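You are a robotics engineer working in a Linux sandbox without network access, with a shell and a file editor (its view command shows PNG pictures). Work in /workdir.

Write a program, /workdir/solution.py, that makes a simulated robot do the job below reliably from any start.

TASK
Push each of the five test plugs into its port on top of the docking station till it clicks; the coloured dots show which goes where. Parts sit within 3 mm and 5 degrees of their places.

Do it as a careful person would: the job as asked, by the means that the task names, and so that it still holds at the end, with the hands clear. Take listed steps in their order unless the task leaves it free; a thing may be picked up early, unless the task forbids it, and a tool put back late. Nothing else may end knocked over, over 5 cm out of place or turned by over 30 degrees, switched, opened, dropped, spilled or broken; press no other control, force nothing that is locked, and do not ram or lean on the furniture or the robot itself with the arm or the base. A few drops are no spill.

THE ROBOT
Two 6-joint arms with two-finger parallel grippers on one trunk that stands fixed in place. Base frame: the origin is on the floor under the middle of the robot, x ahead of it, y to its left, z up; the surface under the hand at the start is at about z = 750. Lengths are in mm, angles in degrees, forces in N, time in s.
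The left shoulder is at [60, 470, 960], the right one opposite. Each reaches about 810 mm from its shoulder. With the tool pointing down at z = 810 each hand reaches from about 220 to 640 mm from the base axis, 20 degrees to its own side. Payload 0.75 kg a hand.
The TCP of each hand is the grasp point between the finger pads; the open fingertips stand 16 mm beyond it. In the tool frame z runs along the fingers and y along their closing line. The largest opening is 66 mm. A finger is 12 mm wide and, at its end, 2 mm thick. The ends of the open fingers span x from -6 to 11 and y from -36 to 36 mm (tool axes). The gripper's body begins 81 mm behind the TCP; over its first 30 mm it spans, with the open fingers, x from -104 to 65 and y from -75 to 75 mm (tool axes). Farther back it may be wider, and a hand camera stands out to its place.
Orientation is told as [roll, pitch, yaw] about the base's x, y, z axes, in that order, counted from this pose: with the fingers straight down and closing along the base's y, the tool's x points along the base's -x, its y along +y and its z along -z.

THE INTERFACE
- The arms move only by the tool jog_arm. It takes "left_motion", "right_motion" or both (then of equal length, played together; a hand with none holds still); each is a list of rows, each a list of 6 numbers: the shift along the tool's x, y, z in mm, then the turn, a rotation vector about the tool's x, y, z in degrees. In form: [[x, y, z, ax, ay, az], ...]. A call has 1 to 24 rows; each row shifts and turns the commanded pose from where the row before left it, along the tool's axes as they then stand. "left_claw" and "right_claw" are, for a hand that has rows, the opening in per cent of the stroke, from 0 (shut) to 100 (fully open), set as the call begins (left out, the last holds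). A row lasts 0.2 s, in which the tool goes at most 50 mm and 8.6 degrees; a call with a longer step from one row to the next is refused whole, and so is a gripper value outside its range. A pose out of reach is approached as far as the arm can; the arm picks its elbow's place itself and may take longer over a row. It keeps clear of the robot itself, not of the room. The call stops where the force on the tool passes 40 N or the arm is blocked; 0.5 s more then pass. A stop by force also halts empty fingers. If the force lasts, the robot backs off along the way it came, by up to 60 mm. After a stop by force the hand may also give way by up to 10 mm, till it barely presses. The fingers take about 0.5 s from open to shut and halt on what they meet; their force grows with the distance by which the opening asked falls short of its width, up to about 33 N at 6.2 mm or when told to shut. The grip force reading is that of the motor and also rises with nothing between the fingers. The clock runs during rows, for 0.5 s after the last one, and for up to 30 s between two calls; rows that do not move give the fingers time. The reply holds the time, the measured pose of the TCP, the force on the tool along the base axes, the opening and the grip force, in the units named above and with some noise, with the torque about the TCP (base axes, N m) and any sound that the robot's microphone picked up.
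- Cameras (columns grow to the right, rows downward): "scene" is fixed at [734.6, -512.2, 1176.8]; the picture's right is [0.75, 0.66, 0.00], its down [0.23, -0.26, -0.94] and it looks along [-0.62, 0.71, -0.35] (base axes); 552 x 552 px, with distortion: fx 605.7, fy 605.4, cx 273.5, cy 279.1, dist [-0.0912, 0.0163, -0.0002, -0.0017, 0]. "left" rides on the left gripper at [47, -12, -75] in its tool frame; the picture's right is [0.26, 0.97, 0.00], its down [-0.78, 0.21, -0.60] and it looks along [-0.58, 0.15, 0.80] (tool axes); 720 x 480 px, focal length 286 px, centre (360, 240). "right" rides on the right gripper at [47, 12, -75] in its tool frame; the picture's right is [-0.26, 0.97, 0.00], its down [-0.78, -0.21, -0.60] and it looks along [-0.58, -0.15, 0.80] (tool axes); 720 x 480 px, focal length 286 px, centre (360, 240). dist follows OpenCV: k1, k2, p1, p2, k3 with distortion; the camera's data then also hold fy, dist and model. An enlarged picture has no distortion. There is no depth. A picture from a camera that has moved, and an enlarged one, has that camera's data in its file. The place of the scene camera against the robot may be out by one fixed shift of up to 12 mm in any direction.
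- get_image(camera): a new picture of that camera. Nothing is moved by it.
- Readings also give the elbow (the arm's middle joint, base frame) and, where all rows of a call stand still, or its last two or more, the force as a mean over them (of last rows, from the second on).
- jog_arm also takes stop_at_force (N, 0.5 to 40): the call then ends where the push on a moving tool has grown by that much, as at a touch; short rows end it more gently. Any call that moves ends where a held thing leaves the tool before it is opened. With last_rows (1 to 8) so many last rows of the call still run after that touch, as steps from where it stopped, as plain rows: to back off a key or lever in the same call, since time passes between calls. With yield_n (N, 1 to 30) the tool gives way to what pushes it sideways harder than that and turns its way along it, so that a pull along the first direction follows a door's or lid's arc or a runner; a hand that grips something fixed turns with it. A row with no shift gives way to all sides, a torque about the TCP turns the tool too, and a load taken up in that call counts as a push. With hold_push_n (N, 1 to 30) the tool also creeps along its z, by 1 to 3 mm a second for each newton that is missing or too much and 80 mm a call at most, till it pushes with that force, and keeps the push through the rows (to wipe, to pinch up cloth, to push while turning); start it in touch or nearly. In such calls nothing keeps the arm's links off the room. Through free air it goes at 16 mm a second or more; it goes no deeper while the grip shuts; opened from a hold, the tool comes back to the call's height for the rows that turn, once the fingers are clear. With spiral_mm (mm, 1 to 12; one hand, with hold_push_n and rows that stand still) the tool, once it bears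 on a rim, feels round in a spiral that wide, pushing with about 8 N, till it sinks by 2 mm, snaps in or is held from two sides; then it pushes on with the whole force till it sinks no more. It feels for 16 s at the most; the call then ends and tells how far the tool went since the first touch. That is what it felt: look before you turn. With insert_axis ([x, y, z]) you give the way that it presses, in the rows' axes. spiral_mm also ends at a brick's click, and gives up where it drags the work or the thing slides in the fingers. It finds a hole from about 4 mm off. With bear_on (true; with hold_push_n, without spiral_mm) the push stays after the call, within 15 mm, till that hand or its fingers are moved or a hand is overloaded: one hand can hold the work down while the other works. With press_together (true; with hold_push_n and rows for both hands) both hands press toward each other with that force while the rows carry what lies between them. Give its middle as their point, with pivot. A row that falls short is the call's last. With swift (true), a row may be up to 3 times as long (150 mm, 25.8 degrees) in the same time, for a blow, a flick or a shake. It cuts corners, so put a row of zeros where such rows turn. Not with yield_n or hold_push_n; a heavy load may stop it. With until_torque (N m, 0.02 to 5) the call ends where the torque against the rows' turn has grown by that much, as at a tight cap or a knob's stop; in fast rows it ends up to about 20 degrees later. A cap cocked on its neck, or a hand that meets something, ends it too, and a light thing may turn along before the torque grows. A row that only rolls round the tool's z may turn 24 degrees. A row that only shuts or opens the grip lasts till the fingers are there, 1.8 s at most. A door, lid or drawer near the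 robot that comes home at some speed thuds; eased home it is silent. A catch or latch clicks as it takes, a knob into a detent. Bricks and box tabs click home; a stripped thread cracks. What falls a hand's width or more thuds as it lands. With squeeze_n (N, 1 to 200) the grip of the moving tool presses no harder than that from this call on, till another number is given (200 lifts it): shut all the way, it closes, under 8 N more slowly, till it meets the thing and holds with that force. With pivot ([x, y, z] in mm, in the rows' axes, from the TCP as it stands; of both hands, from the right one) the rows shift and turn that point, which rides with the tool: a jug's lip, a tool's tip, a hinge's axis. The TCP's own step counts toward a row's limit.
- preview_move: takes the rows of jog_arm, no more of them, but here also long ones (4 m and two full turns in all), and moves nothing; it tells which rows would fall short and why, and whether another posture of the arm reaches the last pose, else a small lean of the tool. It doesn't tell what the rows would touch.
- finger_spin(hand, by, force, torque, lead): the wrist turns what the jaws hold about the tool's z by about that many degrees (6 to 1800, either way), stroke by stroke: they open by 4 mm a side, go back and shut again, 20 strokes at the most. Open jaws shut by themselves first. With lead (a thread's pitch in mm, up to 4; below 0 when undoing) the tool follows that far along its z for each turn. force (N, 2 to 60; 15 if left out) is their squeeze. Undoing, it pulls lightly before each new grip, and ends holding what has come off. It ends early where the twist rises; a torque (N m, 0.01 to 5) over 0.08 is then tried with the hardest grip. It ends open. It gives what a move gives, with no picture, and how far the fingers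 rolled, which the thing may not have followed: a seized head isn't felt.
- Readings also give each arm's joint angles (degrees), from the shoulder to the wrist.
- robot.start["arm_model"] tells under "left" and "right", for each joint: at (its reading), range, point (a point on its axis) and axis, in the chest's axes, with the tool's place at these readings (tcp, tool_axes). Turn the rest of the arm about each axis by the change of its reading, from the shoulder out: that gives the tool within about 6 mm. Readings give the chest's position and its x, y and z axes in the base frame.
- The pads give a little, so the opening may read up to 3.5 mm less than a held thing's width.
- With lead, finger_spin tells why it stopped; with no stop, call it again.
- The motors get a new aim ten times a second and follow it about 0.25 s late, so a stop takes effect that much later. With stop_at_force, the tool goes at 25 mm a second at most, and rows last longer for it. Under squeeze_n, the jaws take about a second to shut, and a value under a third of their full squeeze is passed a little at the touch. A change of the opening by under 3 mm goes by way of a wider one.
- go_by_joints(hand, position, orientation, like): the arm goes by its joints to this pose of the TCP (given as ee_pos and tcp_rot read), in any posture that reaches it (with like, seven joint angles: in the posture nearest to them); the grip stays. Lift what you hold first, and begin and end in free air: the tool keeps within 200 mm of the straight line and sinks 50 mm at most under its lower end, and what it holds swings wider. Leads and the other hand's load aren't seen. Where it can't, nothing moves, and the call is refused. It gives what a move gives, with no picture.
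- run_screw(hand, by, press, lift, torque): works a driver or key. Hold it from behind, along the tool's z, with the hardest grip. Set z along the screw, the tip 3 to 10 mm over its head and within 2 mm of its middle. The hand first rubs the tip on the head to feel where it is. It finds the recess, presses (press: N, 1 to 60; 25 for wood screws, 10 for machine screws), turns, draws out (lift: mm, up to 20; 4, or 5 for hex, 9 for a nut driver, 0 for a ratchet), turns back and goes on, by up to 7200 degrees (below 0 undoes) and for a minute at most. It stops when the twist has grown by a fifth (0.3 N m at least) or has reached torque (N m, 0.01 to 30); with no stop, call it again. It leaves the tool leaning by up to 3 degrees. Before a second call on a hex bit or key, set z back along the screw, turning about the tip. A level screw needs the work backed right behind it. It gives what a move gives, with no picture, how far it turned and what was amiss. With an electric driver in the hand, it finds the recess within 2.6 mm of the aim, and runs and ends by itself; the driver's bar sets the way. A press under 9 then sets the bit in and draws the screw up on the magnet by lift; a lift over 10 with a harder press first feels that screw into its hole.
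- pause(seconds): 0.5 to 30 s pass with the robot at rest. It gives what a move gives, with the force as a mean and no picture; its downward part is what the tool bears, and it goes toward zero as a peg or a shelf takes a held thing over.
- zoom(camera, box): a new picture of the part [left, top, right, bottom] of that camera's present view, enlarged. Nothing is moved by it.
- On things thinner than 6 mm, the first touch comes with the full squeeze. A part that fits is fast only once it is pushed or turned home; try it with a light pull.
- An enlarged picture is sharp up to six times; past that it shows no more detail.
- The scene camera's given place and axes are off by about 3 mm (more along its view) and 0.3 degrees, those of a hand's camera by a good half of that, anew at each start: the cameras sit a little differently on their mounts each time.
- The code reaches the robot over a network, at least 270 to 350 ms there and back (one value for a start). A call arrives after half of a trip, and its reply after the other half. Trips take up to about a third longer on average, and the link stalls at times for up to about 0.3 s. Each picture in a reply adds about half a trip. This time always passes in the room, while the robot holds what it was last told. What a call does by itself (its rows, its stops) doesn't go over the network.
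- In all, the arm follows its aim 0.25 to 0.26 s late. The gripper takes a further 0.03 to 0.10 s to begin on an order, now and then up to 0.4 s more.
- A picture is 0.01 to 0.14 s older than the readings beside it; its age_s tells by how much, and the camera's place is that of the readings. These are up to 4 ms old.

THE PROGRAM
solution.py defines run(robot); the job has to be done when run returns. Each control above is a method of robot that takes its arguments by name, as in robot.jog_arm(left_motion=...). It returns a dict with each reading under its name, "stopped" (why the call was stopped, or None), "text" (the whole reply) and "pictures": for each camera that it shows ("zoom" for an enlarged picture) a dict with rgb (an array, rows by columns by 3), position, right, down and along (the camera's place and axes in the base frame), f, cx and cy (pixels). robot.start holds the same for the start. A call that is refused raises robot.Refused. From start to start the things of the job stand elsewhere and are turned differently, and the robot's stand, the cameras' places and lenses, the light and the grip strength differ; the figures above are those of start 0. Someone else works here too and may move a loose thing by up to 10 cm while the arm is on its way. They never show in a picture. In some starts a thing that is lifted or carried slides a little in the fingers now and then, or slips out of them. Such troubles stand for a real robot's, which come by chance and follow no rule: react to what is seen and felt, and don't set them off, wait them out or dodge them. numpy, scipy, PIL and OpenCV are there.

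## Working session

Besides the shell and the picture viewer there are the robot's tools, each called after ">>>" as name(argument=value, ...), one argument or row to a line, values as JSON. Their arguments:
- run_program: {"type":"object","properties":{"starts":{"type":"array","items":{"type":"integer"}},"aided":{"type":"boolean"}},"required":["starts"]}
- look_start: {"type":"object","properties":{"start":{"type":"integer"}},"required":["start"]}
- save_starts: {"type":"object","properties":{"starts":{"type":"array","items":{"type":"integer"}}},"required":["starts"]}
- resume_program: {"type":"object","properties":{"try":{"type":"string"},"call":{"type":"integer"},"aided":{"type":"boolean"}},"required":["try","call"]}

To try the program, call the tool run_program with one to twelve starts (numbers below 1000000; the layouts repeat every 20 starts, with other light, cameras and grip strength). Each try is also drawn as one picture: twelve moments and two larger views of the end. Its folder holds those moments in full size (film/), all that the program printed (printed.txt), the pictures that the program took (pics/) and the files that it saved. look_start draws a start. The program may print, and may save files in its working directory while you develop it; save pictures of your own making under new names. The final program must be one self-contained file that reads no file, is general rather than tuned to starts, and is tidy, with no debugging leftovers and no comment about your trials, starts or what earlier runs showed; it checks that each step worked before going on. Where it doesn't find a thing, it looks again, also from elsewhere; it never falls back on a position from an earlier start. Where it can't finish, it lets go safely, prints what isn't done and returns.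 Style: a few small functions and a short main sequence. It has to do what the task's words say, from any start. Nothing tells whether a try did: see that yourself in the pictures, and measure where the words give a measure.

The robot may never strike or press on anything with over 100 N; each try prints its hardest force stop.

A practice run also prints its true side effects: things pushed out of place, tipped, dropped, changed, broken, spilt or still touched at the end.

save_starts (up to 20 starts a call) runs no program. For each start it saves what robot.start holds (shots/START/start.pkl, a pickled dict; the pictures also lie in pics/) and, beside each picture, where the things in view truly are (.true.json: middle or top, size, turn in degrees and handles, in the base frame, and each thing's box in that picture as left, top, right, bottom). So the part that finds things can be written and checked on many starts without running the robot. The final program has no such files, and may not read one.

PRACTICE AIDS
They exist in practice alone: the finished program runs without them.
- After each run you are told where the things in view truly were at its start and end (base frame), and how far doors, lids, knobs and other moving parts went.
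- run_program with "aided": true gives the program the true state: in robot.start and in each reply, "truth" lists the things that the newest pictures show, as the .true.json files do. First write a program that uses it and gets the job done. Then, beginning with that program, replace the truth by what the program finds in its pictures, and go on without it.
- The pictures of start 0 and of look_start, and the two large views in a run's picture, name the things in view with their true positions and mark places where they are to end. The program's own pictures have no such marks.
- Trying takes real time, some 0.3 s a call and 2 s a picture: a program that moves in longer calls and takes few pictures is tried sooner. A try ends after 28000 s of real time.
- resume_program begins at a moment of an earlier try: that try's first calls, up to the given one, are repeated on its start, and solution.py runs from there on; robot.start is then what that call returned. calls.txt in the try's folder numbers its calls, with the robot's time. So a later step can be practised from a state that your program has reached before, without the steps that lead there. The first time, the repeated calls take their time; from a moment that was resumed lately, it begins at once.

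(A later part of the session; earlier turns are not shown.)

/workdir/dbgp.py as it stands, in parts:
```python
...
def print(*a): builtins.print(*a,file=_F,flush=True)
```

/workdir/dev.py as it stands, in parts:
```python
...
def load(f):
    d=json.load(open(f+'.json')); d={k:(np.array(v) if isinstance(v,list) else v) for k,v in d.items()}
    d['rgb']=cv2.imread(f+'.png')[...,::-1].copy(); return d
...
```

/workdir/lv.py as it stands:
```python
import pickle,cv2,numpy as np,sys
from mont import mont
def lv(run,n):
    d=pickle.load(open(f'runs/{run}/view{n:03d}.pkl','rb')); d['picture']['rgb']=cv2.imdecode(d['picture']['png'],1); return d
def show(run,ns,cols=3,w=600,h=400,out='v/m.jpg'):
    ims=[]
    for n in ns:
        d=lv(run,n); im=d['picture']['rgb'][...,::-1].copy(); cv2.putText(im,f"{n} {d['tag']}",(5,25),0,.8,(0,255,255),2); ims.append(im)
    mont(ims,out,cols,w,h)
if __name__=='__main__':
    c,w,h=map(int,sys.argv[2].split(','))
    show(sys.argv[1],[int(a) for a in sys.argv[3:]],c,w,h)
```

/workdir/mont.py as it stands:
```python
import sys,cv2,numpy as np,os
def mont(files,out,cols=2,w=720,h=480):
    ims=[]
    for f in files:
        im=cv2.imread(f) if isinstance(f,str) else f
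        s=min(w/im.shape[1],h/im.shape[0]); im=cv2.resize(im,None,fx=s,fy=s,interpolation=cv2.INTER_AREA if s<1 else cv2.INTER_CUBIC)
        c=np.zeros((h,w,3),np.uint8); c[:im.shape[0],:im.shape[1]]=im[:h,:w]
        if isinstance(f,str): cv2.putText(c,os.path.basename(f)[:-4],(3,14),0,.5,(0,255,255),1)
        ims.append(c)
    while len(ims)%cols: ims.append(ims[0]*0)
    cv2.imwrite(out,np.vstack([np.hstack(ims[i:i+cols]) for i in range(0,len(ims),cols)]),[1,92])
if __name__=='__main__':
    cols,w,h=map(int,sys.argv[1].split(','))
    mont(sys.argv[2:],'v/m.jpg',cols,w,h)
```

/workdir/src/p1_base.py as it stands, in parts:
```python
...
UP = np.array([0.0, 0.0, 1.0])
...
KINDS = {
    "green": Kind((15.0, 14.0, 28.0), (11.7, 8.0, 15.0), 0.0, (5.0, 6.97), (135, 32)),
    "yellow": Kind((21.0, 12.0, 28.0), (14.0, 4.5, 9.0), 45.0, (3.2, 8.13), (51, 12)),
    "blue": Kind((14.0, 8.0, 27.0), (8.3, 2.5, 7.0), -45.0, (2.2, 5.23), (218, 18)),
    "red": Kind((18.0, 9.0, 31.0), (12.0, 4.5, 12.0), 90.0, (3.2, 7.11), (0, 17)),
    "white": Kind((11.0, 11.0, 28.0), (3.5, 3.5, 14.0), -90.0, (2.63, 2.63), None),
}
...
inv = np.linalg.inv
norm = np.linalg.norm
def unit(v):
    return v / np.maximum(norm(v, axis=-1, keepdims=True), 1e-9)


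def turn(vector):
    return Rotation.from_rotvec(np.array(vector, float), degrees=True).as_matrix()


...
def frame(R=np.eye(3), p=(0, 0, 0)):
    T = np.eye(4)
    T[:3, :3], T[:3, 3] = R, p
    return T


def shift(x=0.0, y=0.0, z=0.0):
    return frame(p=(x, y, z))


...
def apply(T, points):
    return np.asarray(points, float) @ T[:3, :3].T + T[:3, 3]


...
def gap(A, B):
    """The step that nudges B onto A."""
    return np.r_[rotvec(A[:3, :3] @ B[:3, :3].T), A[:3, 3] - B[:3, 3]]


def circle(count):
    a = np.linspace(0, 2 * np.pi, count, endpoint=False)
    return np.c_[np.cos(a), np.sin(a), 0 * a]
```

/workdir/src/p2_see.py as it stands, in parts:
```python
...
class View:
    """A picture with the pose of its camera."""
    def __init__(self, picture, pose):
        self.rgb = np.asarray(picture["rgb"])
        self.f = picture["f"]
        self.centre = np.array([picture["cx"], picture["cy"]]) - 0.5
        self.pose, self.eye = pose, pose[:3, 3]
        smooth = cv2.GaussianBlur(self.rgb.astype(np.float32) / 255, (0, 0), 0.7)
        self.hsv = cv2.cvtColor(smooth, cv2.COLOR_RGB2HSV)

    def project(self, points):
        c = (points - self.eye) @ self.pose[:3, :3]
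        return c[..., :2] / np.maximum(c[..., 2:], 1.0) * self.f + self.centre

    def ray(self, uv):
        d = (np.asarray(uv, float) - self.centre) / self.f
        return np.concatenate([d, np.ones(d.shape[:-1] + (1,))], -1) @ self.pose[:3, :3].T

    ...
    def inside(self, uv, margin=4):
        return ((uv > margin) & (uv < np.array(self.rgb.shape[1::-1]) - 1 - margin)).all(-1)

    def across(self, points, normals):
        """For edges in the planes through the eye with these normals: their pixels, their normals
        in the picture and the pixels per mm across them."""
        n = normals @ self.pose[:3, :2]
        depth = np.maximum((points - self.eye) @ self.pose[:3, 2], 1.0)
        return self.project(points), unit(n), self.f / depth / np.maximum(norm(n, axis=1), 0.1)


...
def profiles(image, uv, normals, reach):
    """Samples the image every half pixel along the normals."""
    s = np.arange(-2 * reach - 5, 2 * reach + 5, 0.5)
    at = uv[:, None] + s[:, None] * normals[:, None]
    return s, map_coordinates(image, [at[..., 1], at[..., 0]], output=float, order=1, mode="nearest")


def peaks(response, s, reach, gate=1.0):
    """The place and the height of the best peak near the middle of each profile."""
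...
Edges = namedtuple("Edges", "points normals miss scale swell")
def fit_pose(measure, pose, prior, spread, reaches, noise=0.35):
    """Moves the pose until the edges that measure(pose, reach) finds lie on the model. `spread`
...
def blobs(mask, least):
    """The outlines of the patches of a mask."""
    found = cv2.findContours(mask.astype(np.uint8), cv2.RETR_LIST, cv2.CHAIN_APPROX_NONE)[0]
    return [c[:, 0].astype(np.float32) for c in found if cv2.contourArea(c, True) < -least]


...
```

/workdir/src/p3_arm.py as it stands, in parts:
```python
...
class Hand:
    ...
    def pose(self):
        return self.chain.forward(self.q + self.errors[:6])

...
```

View /workdir/v/m.jpg

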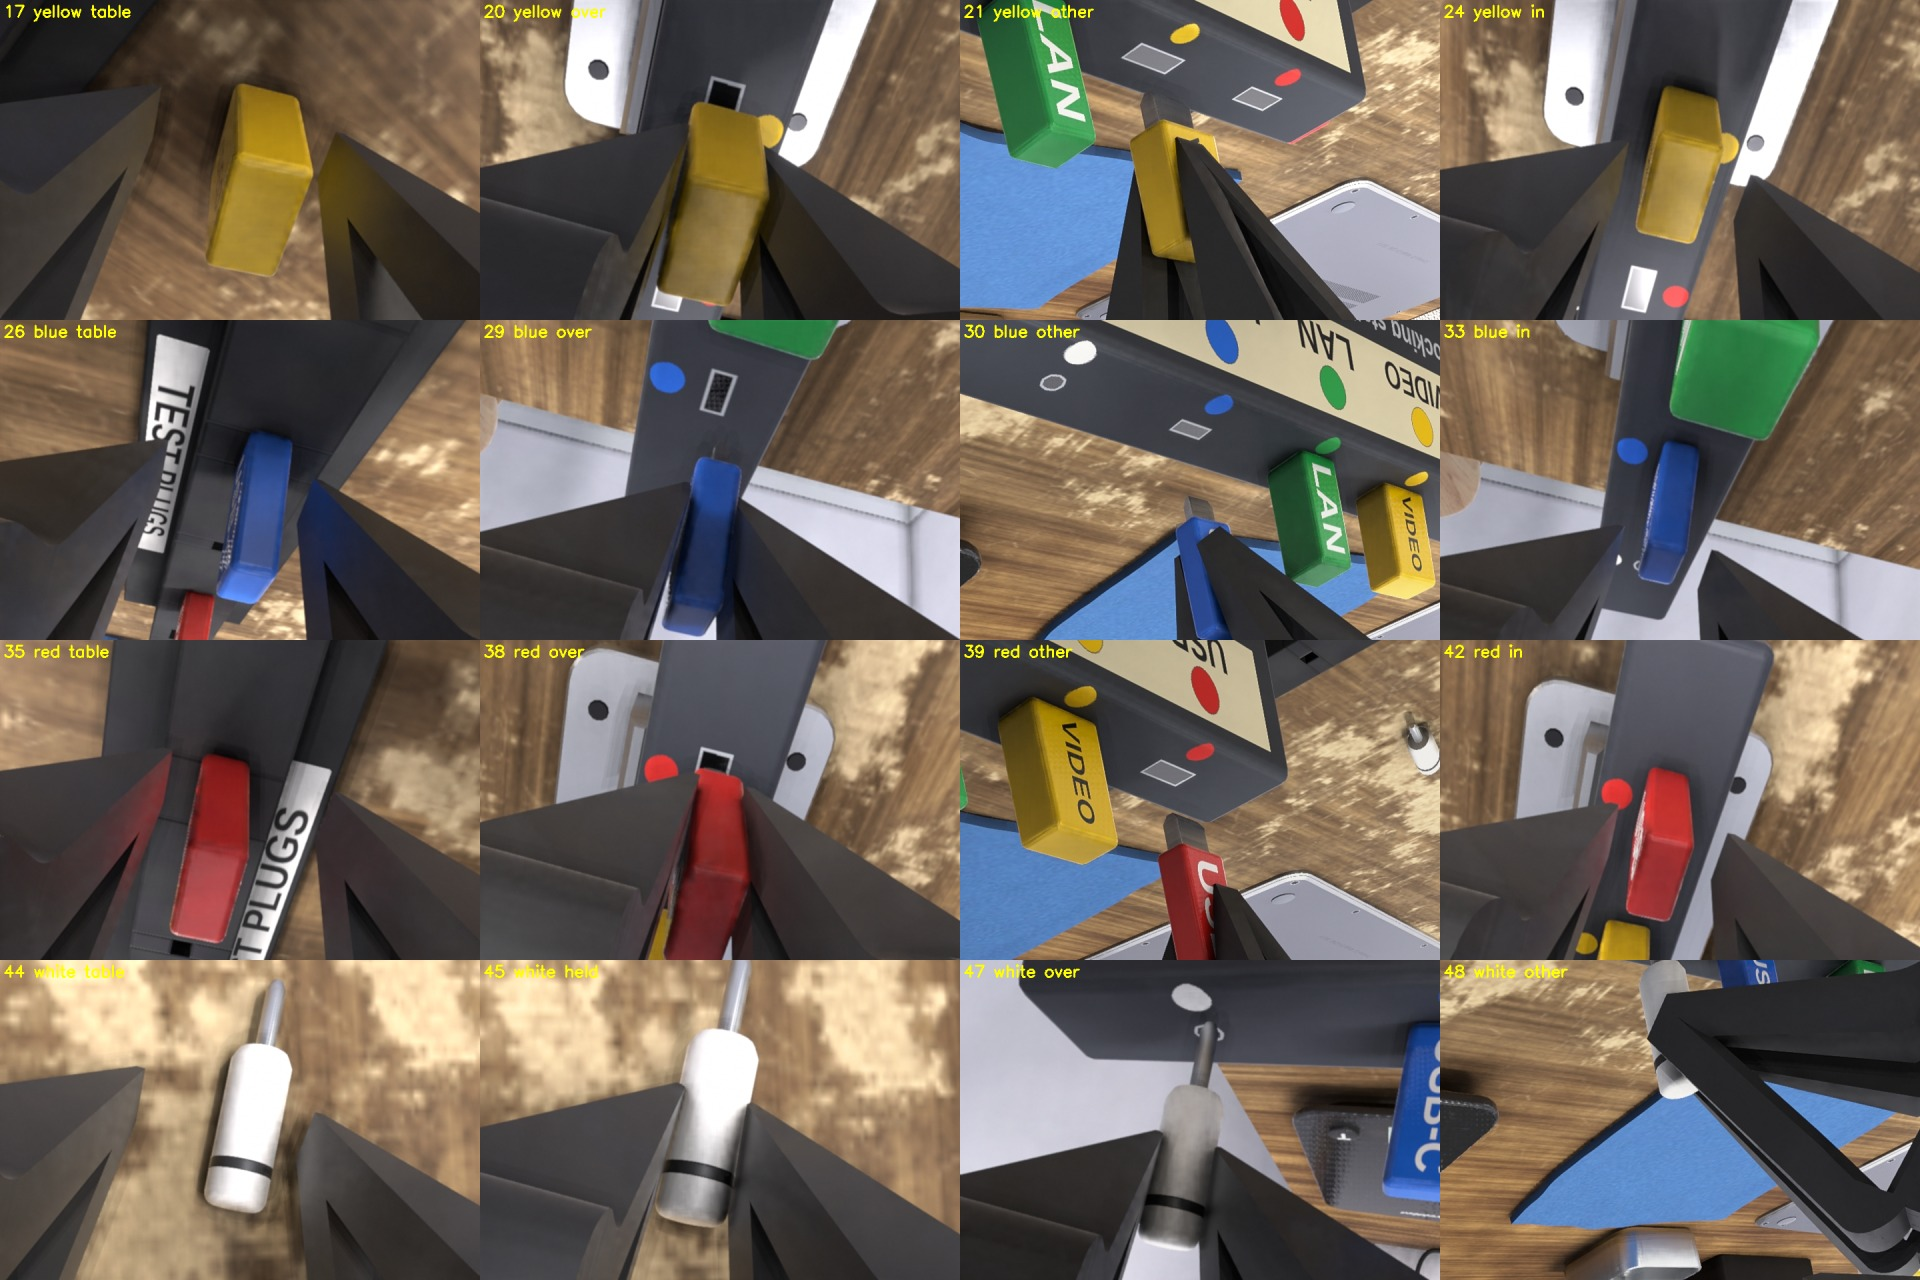

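```bash
cd /workdir; python3 - <<'EOF'
from lv import *
ims=[]
for n,box in ((44,(260,0,500,400)),(45,(220,0,460,400)),(47,(240,40,480,440)),(39,(230,80,470,480))):
    im=lv('006_start5',n)['picture']['rgb'][box[1]:box[3],box[0]:box[2],::-1].copy(); ims.append(im)
mont(ims,'v/m.jpg',4,480,800)
EOF
```

```text
(no output)
```

View /workdir/v/m.jpg

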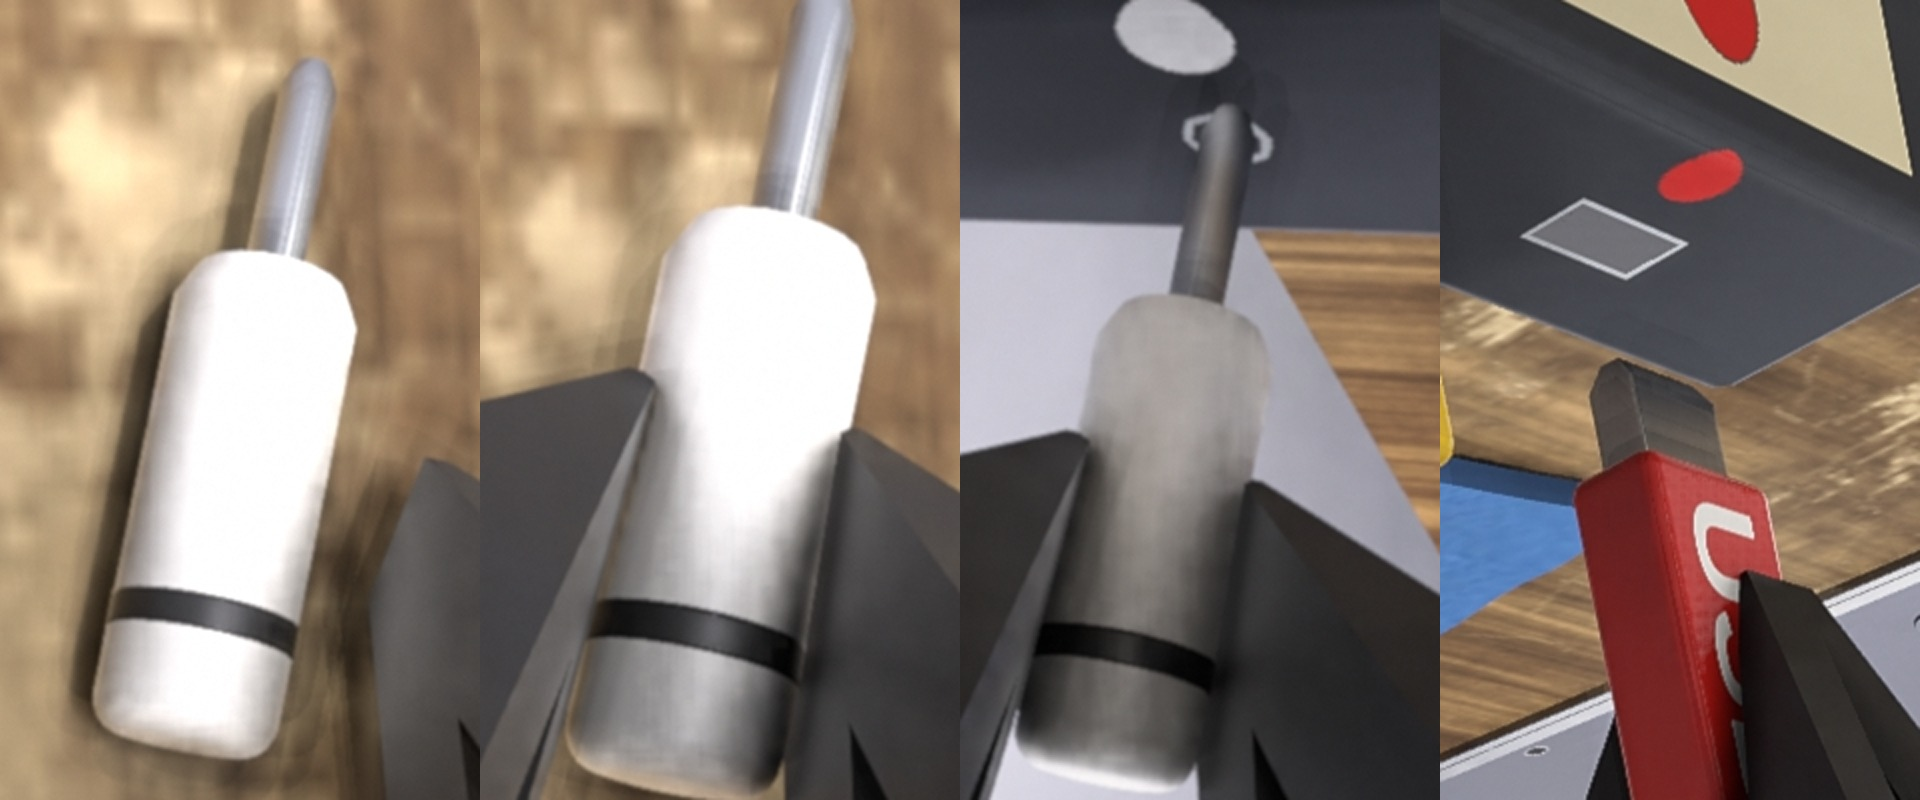

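```bash
cd /workdir; cat > src/p2b_plug.py <<'EOF'


# ---------------------------------------------------------------- the plugs

ROUNDING, RING_Z = 1.2, 22.0


def body_core(name):
    """Points whose hull, grown by ROUNDING, is the plug's body."""
    w, t, length = np.array(KINDS[name].body) - 2 * ROUNDING
    if name == "white":
        rings = (w / 2 - 1.2, 0), (w / 2, 1.5), (w / 2, length)
        return np.vstack([circle(36) * r + UP * (z + ROUNDING) for r, z in rings])
    return np.array(list(itertools.product((-w / 2, w / 2), (-t / 2, t / 2), (ROUNDING, length + ROUNDING))))


def tip_core(name):
    w, t, length = KINDS[name].tip
    if name == "white":
        return np.vstack([circle(12) * w / 2, circle(12) * w / 2 - UP * (length - 1)])
    return np.array(list(itertools.product((-w / 2, w / 2), (-t / 2, t / 2), (0, 1 - length))))


def outline(view, corners, grown):
    """Points on the outline of the corners' hull, about a mm apart, and their outward normals."""
    a = corners[cv2.convexHull(view.project(corners).astype(np.float32), returnPoints=False).ravel()]
    b = np.roll(a, -1, axis=0)
    normals = unit(np.cross(a - view.eye, b - view.eye))
    normals *= np.sign(((a - corners.mean(0)) * normals).sum(1))[:, None]
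    ends = np.r_[0, np.cumsum(norm(b - a, axis=1))]
    at = np.arange(0.4, ends[-1], 0.8)
    i = np.searchsorted(ends, at) - 1
    return a[i] + unit(b - a)[i] * (at - ends[i])[:, None] + grown * normals[i], normals[i]


def likeness(view, name):
    """From 0 to 1, how well each pixel has the plug's colour."""
    if name not in view.cache:
        h, s, v = view.hsv.transpose(2, 0, 1)
        if name == "white":
            view.cache[name] = np.clip((0.3 - s) / 0.14, 0, 1) * np.clip((v - 0.2) / 0.25, 0, 1)
        else:
            hue, width = KINDS[name].hue
            near = np.clip(2.5 - 2 * abs((h - hue + 180) % 360 - 180) / width, 0, 1)
            view.cache[name] = near * np.clip((s - 0.35) / 0.25, 0, 1) * np.clip((v - 0.05) / 0.08, 0, 1)
    return view.cache[name]


def contrast_edges(view, points, normals, reach, colour=None):
    """The strongest changes of colour across the given edges; with `colour`, those that lead out of it."""
    uv, n, scale = view.across(points, normals)
    reach = max(reach * np.median(scale), 1.5)
    s = profiles(view.rgb[..., 0], uv, n, reach)[0]
    rgb = np.stack([profiles(view.rgb[..., k], uv, n, reach)[1] for k in range(3)])
    change = norm(gaussian_filter1d(rgb, 2.0, order=1), axis=0) * 2.0
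    gate = 1.0
    if colour is not None:
        like = gaussian_filter1d(profiles(colour, uv, n, reach)[1], 2.0)
        gate = np.clip(np.roll(like, 6, axis=1) - 0.7 * np.roll(like, -6, axis=1), 0, 1)
        gate[:, :6] = gate[:, -6:] = 0
    place, height = peaks(change, s, reach, gate)
    seen = view.inside(uv) & (height > 2.5)
    return Edges(points[seen], normals[seen], (place / scale)[seen], scale[seen], np.ones(seen.sum()))


def ring_edges(view, pose, reach):
    """The white plug's dark ring."""
    out = circle(48) @ pose[:3, :3].T
    points = apply(pose, circle(48) * KINDS["white"].body[0] / 2 + UP * RING_Z)
    sight = unit(points - view.eye)
    normals = unit(np.cross(np.cross(out, pose[:3, 2]), sight))
    uv, n, scale = view.across(points, normals)
    blur = 1.7 * np.median(scale)
    reach = max(reach * np.median(scale), 1.5)
    s, grey = profiles(view.rgb[..., 1], uv, n, reach + blur / 2)
    place, height = peaks(gaussian_filter1d(np.log(grey + 20), blur, order=2) * blur ** 2, s, reach)
    seen = view.inside(uv) & ((sight * out).sum(1) < -0.45) & (height > 0.12)
    return Edges(points[seen], normals[seen], (place / scale)[seen], scale[seen], np.zeros(seen.sum()))


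def plug_edges(view, name, pose, reach, hidden=None):
    parts = [contrast_edges(view, *outline(view, apply(pose, body_core(name)), ROUNDING), reach, likeness(view, name))]
    if name == "white":
        pin, normals = outline(view, apply(pose, tip_core(name)), 0)
        along = apply(inv(pose), pin)[:, 2]
        shaft = (along < -3) & (along > 3 - KINDS[name].tip[2])
        parts += [ring_edges(view, pose, reach), contrast_edges(view, pin[shaft], normals[shaft], reach)]
    edges = Edges(*(np.concatenate(column) for column in zip(*parts)))
    return edges if hidden is None else Edges(*(column[~hidden(edges.points)] for column in edges))
EOF
python3 - <<'EOF'
import re
s=open('/workdir/src/p2_see.py').read()
s=s.replace("        self.hsv = cv2.cvtColor(smooth, cv2.COLOR_RGB2HSV)\n","        self.hsv = cv2.cvtColor(smooth, cv2.COLOR_RGB2HSV)\n        self.cache = {}\n")
open('/workdir/src/p2_see.py','w').write(s)
EOF
cat > ld.py <<'EOF'
import pickle,json,time
exec(''.join(open(f'src/{p}.py').read() for p in ('p1_base','p2_see','p2b_plug','p3_arm','p4_plan')))
from lv import lv
from mont import mont
np.set_printoptions(precision=2, suppress=True, linewidth=200)
def trace(*a): pass
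def true_pose(t):
    name=t['name'].split()[0]; k=KINDS[name]
    R=turn([0,0,t['yaw']])@turn([t['tilt'],0,0])
    return frame(R,t['centre'])@shift(z=-(k.body[2]-k.tip[2])/2)
def getview(run,n):
    d=lv(run,n); return d,View(d['picture'],d['pose'])
def draw(view,name,pose,e=None,crop=True,im=None):
    im=view.rgb[...,::-1].copy() if im is None else im
    for core,g,c in ((body_core(name),ROUNDING,(255,0,255)),(tip_core(name),0,(255,255,0))):
        uv=view.project(outline(view,apply(pose,core),g)[0])
        cv2.polylines(im,[np.round(uv*16).astype(np.int32)],True,c,1,cv2.LINE_AA,4)
    if e is not None:
        for p,ok in zip(view.project(e.points+e.normals*e.miss[:,None]),abs(e.miss*e.scale)<1):
            cv2.circle(im,tuple(np.round(p*16).astype(int)),20,(0,255,0) if ok else (0,0,255),-1,cv2.LINE_AA,4)
    if crop:
        uv=view.project(apply(pose,np.vstack([body_core(name),tip_core(name)]))); c=(uv.min(0)+uv.max(0))/2; r=np.ptp(uv,axis=0).max()*.7+8
        x0,y0=np.clip(c-r,0,[700,460]).astype(int); x1,y1=np.maximum(c+r,[x0+10,y0+10]).astype(int); im=im[y0:y1,x0:x1]
    return im
EOF
cat > t10.py <<'EOF'
exec(open('ld.py').read())
run='006_start5'
sets={'green':[7,8,12,15,21,30],'yellow':[16,17,21,24,30,39],'blue':[25,26,33,30],'red':[34,35,42,39],'white':[43,44,45,47]}
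ims=[];fits=[]
for name,ns in sets.items():
    for n in ns:
        d,v=getview(run,n)
        t=[t for t in lv(run,n+1)['truth'] if t['name'].startswith(name)] 
        t=[t for t in d['truth'] if t['name'].startswith(name)] or t
        if not t: print(n,'no truth'); continue
        P=true_pose(t[0]); 
        # align centroid
        L=likeness(v,name)>0.5; bl=blobs(L,300); c=apply(P,[0,0,14]); u=v.project(c)
        if name!='white':
            b=min(bl,key=lambda b:norm(b.mean(0)-u)-np.sqrt(cv2.contourArea(b))); m=cv2.moments(cv2.convexHull(b)); uu=np.array([m['m10'],m['m01']])/m['m00']
        else: uu={43:None,44:[372,252],45:[350,250],47:[330,310]}[n]
        if uu is None:
            b=max(bl,key=lambda b:cv2.contourArea(b)); m=cv2.moments(cv2.convexHull(b)); uu=np.array([m['m10'],m['m01']])/m['m00']
        r=unit(v.ray(uu)); P=shift(*(v.eye+r*norm(c-v.eye)-c))@P
        T,cnt,info=fit_pose(lambda T,r:plug_edges(v,name,T,r),P,P,(3,3,5,6,6,6),(3,2,1.5,1,.6,.4,.4),0.5)
        print(name,n,cnt,gap(T,P),np.sqrt(np.diag(inv(info)))); fits.append((name,n,T))
        ims.append(draw(v,name,T,plug_edges(v,name,T,.5)))
mont(ims,'v/m.jpg',6,320,320); pickle.dump(fits,open('fits10.pkl','wb'))
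EOF
python3 t10.py
```

```text
green 7 117 [-3.81  1.38 -1.66 -0.47 -0.64  1.26] [0.33 0.2  0.32 0.18 0.37 0.57]
green 8 97 [-7.51  3.65 -0.77 -0.63 -0.59  1.86] [0.36 0.23 0.32 0.14 0.29 0.32]
green 12 37 [-1.31 -0.85 -3.37  3.67  3.16 -0.08] [2.28 1.86 3.89 2.61 3.15 6.  ]
green 15 119 [-0.53  4.41 -1.63  0.89 -0.37  0.88] [0.17 0.86 0.33 0.35 0.04 0.5 ]
green 21 87 [ -6.67   3.07 -11.52  -3.51  -4.19   2.22] [0.57 0.49 0.66 0.7  0.78 0.49]
green 30 86 [ 1.38 -0.65 -2.79  2.87  2.36  0.47] [0.65 0.5  0.85 1.06 1.46 0.7 ]
yellow 16 123 [-0.24  0.29 -0.67 -0.63 -1.44  1.93] [0.22 0.23 0.19 0.12 0.15 0.52]
yellow 17 89 [ 0.14  0.11 -1.22 -0.7  -1.91  1.38] [0.23 0.23 0.25 0.1  0.11 0.29]
yellow 21 93 [-1.17  0.97 -2.65  0.39  3.35  1.23] [0.36 0.39 0.42 0.6  0.82 0.4 ]
yellow 24 124 [-0.12  0.34 -1.24  1.67 -2.12  4.45] [0.47 0.13 0.19 0.07 0.21 0.64]
yellow 30 16 [-3.51 -2.56  6.68  8.33 -3.67 -2.97] [1.8  1.9  3.53 2.63 4.71 1.96]
yellow 39 128 [ 1.42 -1.1  -1.51  2.08  2.85 -0.54] [0.27 0.24 0.32 0.51 0.62 0.34]
blue 25 72 [ 0.75 -0.73  6.83  0.11  0.42  0.74] [0.38 1.91 0.51 0.72 0.14 1.13]
blue 26 59 [ 1.17 -2.1   5.32  1.47  0.5   0.07] [0.28 1.65 0.42 0.3  0.06 0.24]
blue 33 80 [-1.27  0.04  3.48 -0.3   2.57  3.34] [1.92 0.28 0.39 0.09 0.5  0.68]
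blue 30 26 [ 8.1   7.46 -3.06  3.04  1.52  0.1 ] [2.05 2.2  3.8  3.34 3.43 1.75]
red 34 120 [-0.02 -1.92 -0.42  4.3   0.73  5.6 ] [0.14 0.62 0.25 0.34 0.06 1.11]
red 35 85 [-0.93  0.01  1.06  6.74  0.78  7.81] [0.18 0.94 0.35 0.29 0.06 0.82]
red 42 115 [ 2.25  0.39 -0.6  -1.14  4.41  4.5 ] [0.52 0.16 0.24 0.08 0.27 0.74]
red 39 65 [ 0.39 -0.08 -4.11  1.96  4.92  1.34] [0.63 0.51 1.   2.31 3.46 1.4 ]
white 43 121 [ 4.19 -1.88 -1.23  1.84  4.7   6.36] [1.01 3.51 0.28 0.07 0.07 0.45]
white 44 116 [ 3.28 -3.4  -1.43  1.39  1.82  7.42] [1.17 4.04 0.33 0.06 0.07 0.29]
white 45 71 [ 4.07 -3.07 -1.86  1.95  1.89  6.25] [1.05 3.51 0.29 0.05 0.06 0.25]
white 47 66 [-0.33 -1.57  1.87  4.01 -1.37 -1.31] [0.2  0.32 4.02 0.32 0.15 0.09]
```

View /workdir/v/m.jpg

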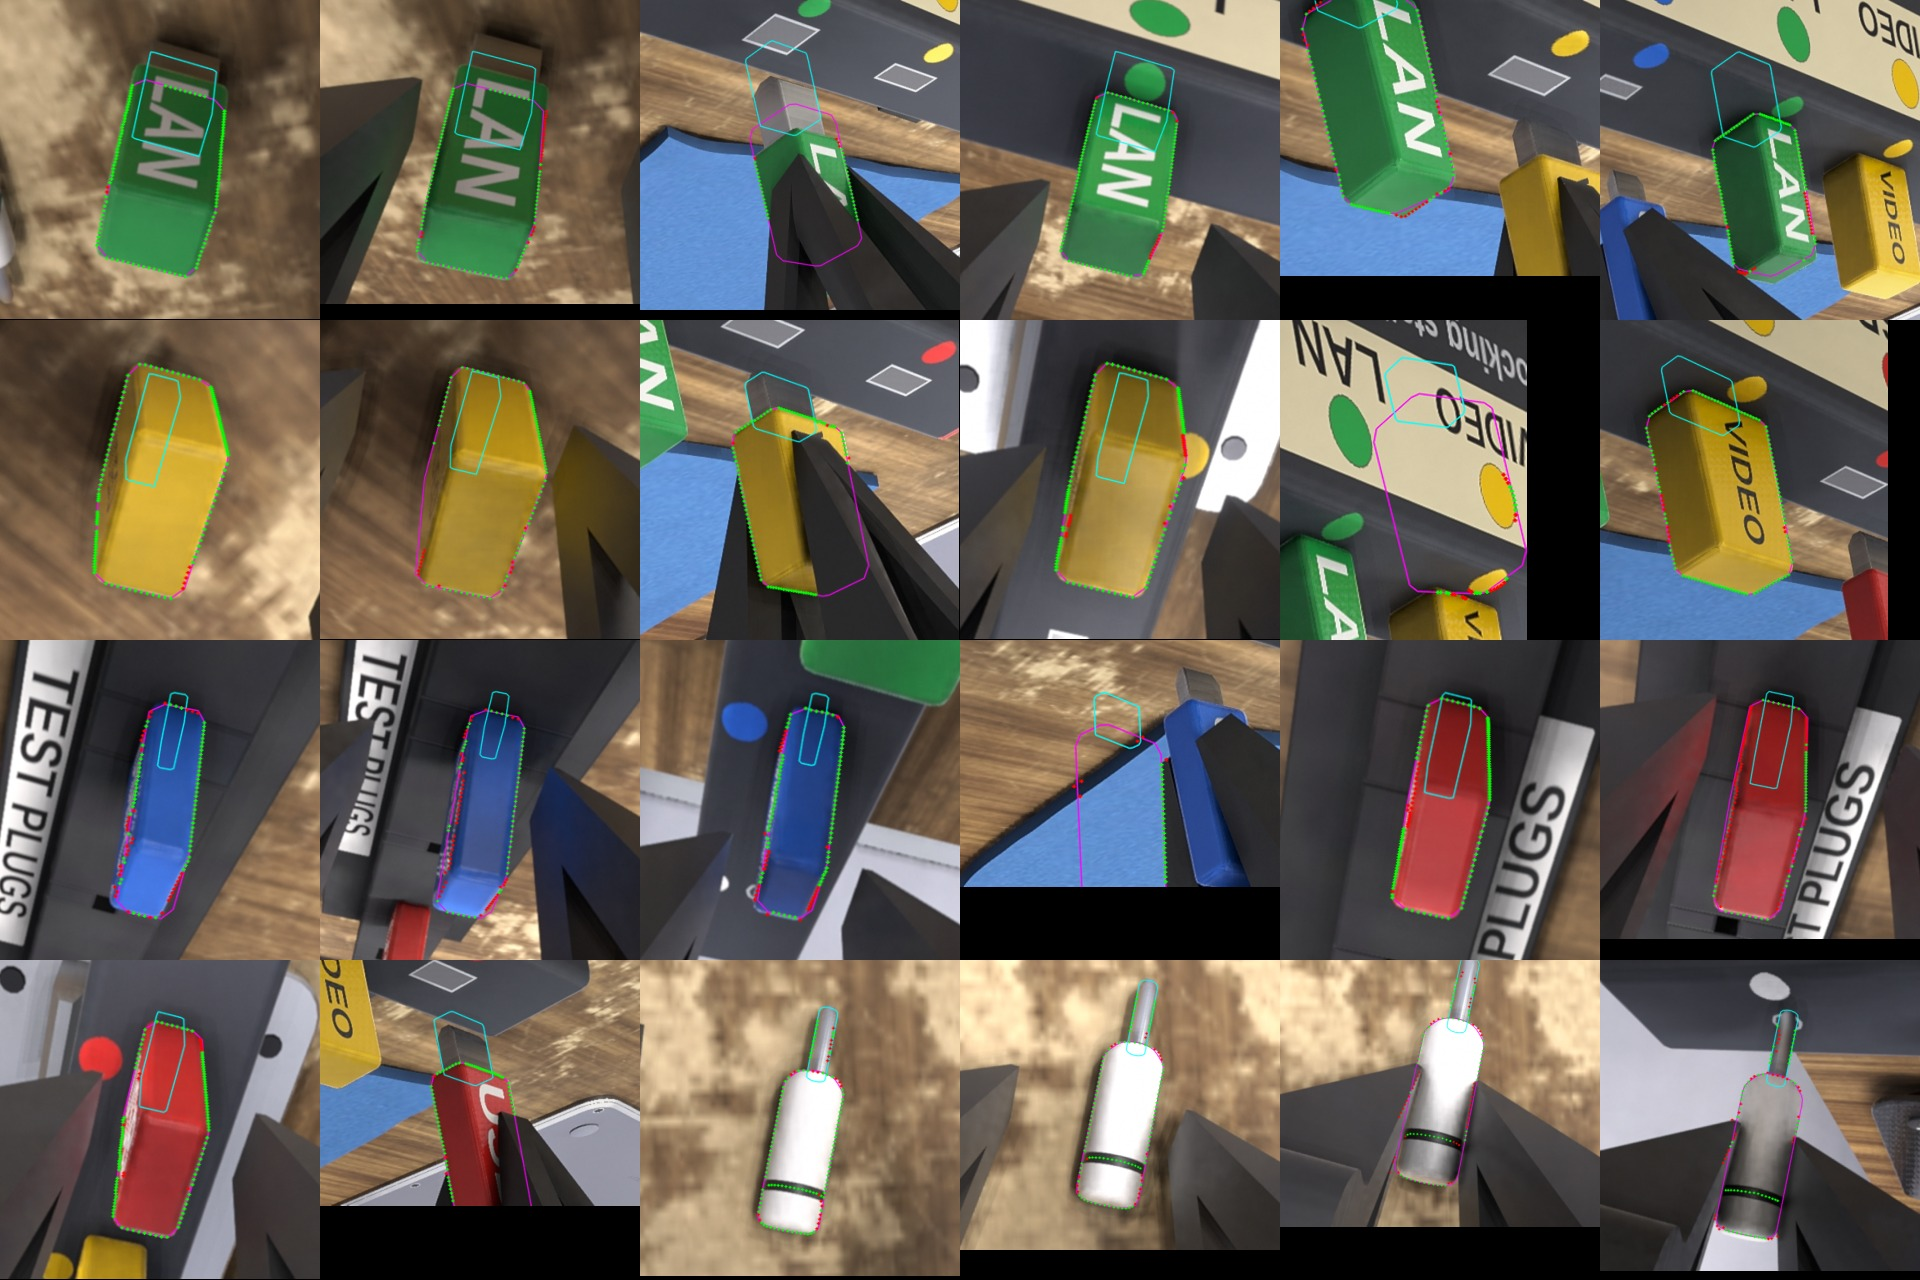

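```bash
cd /workdir; python3 - <<'EOF'
s=open('src/p1_base.py').read()
s=s.replace("(15.0, 14.0, 28.0), (11.7, 8.0, 15.0)","(15.0, 14.0, 30.0), (11.7, 8.0, 13.0)").replace("(18.0, 9.0, 31.0), (12.0, 4.5, 12.0)","(18.0, 9.0, 34.0), (12.0, 4.5, 9.0)").replace("(11.0, 11.0, 28.0), (3.5, 3.5, 14.0)","(11.0, 11.0, 30.0), (3.5, 3.5, 12.0)")
open('src/p1_base.py','w').write(s)
s=open('src/p2b_plug.py').read()
s=s.replace("ROUNDING, RING_Z = 1.2, 22.0","ROUNDING, RING_Z = 1.2, 23.5")
s=s.replace('''def contrast_edges(''','''def filled(view, name, point):
    """The likeness with the lettering closed over, for a plug near this point."""
    size = int(2.0 * view.f / norm(point - view.eye) / 2) * 4 + 1
    if (name, size) not in view.cache:
        kernel = cv2.getStructuringElement(cv2.MORPH_ELLIPSE, (size, size))
        view.cache[name, size] = cv2.morphologyEx(likeness(view, name), cv2.MORPH_CLOSE, kernel)
    return view.cache[name, size]


def contrast_edges(''').replace("reach, likeness(view, name))]","reach, filled(view, name, pose[:3, 3]))]")
open('src/p2b_plug.py','w').write(s)
EOF
sed -i "s/'green':\[7,8,12,15,21,30\],'yellow':\[16,17,21,24,30,39\],'blue':\[25,26,33,30\]/'green':[7,8,15,21,30],'yellow':[16,17,21,24,39],'blue':[25,26,33]/" t10.py
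python3 t10.py
cat > t11.py <<'EOF'
exec(open('ld.py').read())
run='006_start5'; fits=pickle.load(open('fits10.pkl','rb'))
for name in KINDS:
    F=[(getview(run,n)[1],T) for m,n,T in fits if m==name]; K0=KINDS[name]
    def score(dl,r,dw=0,dt=0,ring=23.5):
        global ROUNDING,RING_Z
        ROUNDING=r; RING_Z=ring; KINDS[name]=K0._replace(body=(K0.body[0]+dw,K0.body[1]+dt,K0.body[2]+dl)); tot=0
        for v,T in F:
            T2,c,_=fit_pose(lambda T,r:plug_edges(v,name,T,r),T,T,(3,3,5,6,6,6),(1,.6,.4),0.5)
            e=plug_edges(v,name,T2,.4); x=e.miss*e.scale; x=x-np.median(x); tot+=np.mean(np.exp(-x**2/.5))
        return tot/len(F)
    print(name,'len',[(dl,round(score(dl,1.2),2)) for dl in (-2,-1,-.5,0,.5,1,2)])
    print(name,'r',[(r,round(score(0,r),2)) for r in (.5,.8,1,1.2,1.5,2)])
    print(name,'w',[(r,round(score(0,1.2,dw=r),2)) for r in (-1,-.5,0,.5,1)])
    print(name,'t',[(r,round(score(0,1.2,dt=r),2)) for r in (-1,-.5,0,.5,1)])
    if name=='white': print(name,'ring',[(r,round(score(0,1.2,ring=r),2)) for r in (22.5,23,23.5,24,24.5)])
    KINDS[name]=K0
EOF
python3 t11.py | sed 's/np.float64//g'
```

```text
green 7 122 [-6.78  2.8  -1.47 -0.63 -1.02  0.74] [0.28 0.17 0.34 0.19 0.37 0.58]
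green 8 109 [-7.02  3.16 -0.53 -0.08  0.27  0.74] [0.33 0.21 0.33 0.14 0.28 0.32]
green 15 100 [-0.71 -5.57 -1.99  4.74 -0.53 -1.06] [0.14 0.57 0.36 0.45 0.05 0.6 ]
green 21 90 [-1.81 -0.66 -2.99  0.94  0.61 -1.83] [0.48 0.45 0.7  0.64 0.71 0.49]
green 30 112 [ 2.03 -0.98 -1.72  4.4   4.47 -0.58] [0.54 0.41 0.66 0.68 0.94 0.43]
yellow 16 126 [-0.22  0.26 -0.62 -0.64 -1.45  1.97] [0.22 0.23 0.19 0.12 0.15 0.52]
yellow 17 96 [-0.33  0.16 -0.91 -0.44 -1.6   0.29] [0.22 0.24 0.21 0.11 0.12 0.31]
yellow 21 93 [-1.17  0.97 -2.65  0.39  3.35  1.23] [0.36 0.39 0.42 0.6  0.82 0.4 ]
yellow 24 127 [-0.14  0.33 -1.23  1.67 -2.12  4.44] [0.47 0.13 0.19 0.07 0.21 0.64]
yellow 39 128 [ 1.42 -1.09 -1.51  2.08  2.85 -0.54] [0.27 0.24 0.32 0.51 0.62 0.34]
blue 25 93 [ 0.31  1.79  1.04  0.86  0.11 -0.53] [0.22 1.16 0.37 0.47 0.1  0.69]
blue 26 83 [ 0.71  1.28  0.63  1.38  0.12 -0.17] [0.14 0.85 0.3  0.33 0.06 0.2 ]
blue 33 97 [ 0.9   0.55  0.19 -0.59  2.22  2.73] [1.28 0.19 0.3  0.07 0.4  0.46]
red 34 124 [-0.25  0.23 -0.6   4.17  0.72  4.65] [0.12 0.54 0.26 0.35 0.06 1.15]
red 35 113 [-1.34  4.2   1.81  7.14  0.72  8.36] [0.1  0.66 0.26 0.29 0.04 0.74]
red 42 107 [-0.14 -0.02 -1.02 -1.11  4.11  3.15] [0.44 0.13 0.26 0.08 0.28 0.75]
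red 39 65 [ 0.37 -0.01 -4.06  1.57  4.36  1.55] [0.7  0.57 1.08 2.42 3.63 1.47]
white 43 106 [ 1.48 -1.54 -1.04  1.25  2.79  5.79] [1.29 4.52 0.22 0.11 0.08 0.76]
white 44 112 [ 1.41 -7.13 -1.47  0.27 -0.3   3.84] [1.07 3.82 0.26 0.1  0.07 0.5 ]
white 45 53 [ 3.94 -1.43 -2.61  0.83 -0.44  0.62] [1.38 4.39 0.38 0.06 0.07 0.3 ]
white 47 58 [ 0.05 -1.44 -2.79  9.27 -3.79 -3.96] [0.2  0.34 4.4  0.38 0.18 0.1 ]
green len [(-2, (0.73)), (-1, (0.7)), (-0.5, (0.69)), (0, (0.68)), (0.5, (0.66)), (1, (0.63)), (2, (0.61))]
green r [(0.5, (0.66)), (0.8, (0.68)), (1, (0.68)), (1.2, (0.68)), (1.5, (0.69)), (2, (0.66))]
green w [(-1, (0.55)), (-0.5, (0.66)), (0, (0.68)), (0.5, (0.71)), (1, (0.69))]
green t [(-1, (0.63)), (-0.5, (0.65)), (0, (0.68)), (0.5, (0.66)), (1, (0.62))]
yellow len [(-2, (0.74)), (-1, (0.8)), (-0.5, (0.8)), (0, (0.79)), (0.5, (0.78)), (1, (0.75)), (2, (0.69))]
yellow r [(0.5, (0.77)), (0.8, (0.79)), (1, (0.8)), (1.2, (0.79)), (1.5, (0.78)), (2, (0.77))]
yellow w [(-1, (0.73)), (-0.5, (0.79)), (0, (0.79)), (0.5, (0.77)), (1, (0.69))]
yellow t [(-1, (0.58)), (-0.5, (0.65)), (0, (0.79)), (0.5, (0.7)), (1, (0.63))]
blue len [(-2, (0.6)), (-1, (0.65)), (-0.5, (0.67)), (0, (0.7)), (0.5, (0.73)), (1, (0.71)), (2, (0.69))]
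blue r [(0.5, (0.65)), (0.8, (0.67)), (1, (0.7)), (1.2, (0.7)), (1.5, (0.7)), (2, (0.71))]
blue w [(-1, (0.65)), (-0.5, (0.67)), (0, (0.7)), (0.5, (0.72)), (1, (0.72))]
blue t [(-1, (0.61)), (-0.5, (0.65)), (0, (0.7)), (0.5, (0.57)), (1, (0.5))]
red len [(-2, (0.68)), (-1, (0.71)), (-0.5, (0.69)), (0, (0.68)), (0.5, (0.71)), (1, (0.72)), (2, (0.7))]
red r [(0.5, (0.68)), (0.8, (0.71)), (1, (0.7)), (1.2, (0.68)), (1.5, (0.68)), (2, (0.65))]
red w [(-1, (0.69)), (-0.5, (0.7)), (0, (0.68)), (0.5, (0.68)), (1, (0.64))]
red t [(-1, (0.65)), (-0.5, (0.64)), (0, (0.68)), (0.5, (0.61)), (1, (0.56))]
white len [(-2, (0.42)), (-1, (0.49)), (-0.5, (0.49)), (0, (0.47)), (0.5, (0.45)), (1, (0.46)), (2, (0.47))]
white r [(0.5, (0.33)), (0.8, (0.4)), (1, (0.48)), (1.2, (0.47)), (1.5, (0.51)), (2, (0.58))]
white w [(-1, (0.45)), (-0.5, (0.47)), (0, (0.47)), (0.5, (0.57)), (1, (0.46))]
white t [(-1, (0.47)), (-0.5, (0.47)), (0, (0.47)), (0.5, (0.47)), (1, (0.47))]
white ring [(22.5, (0.39)), (23, (0.47)), (23.5, (0.47)), (24, (0.48)), (24.5, (0.44))]
```

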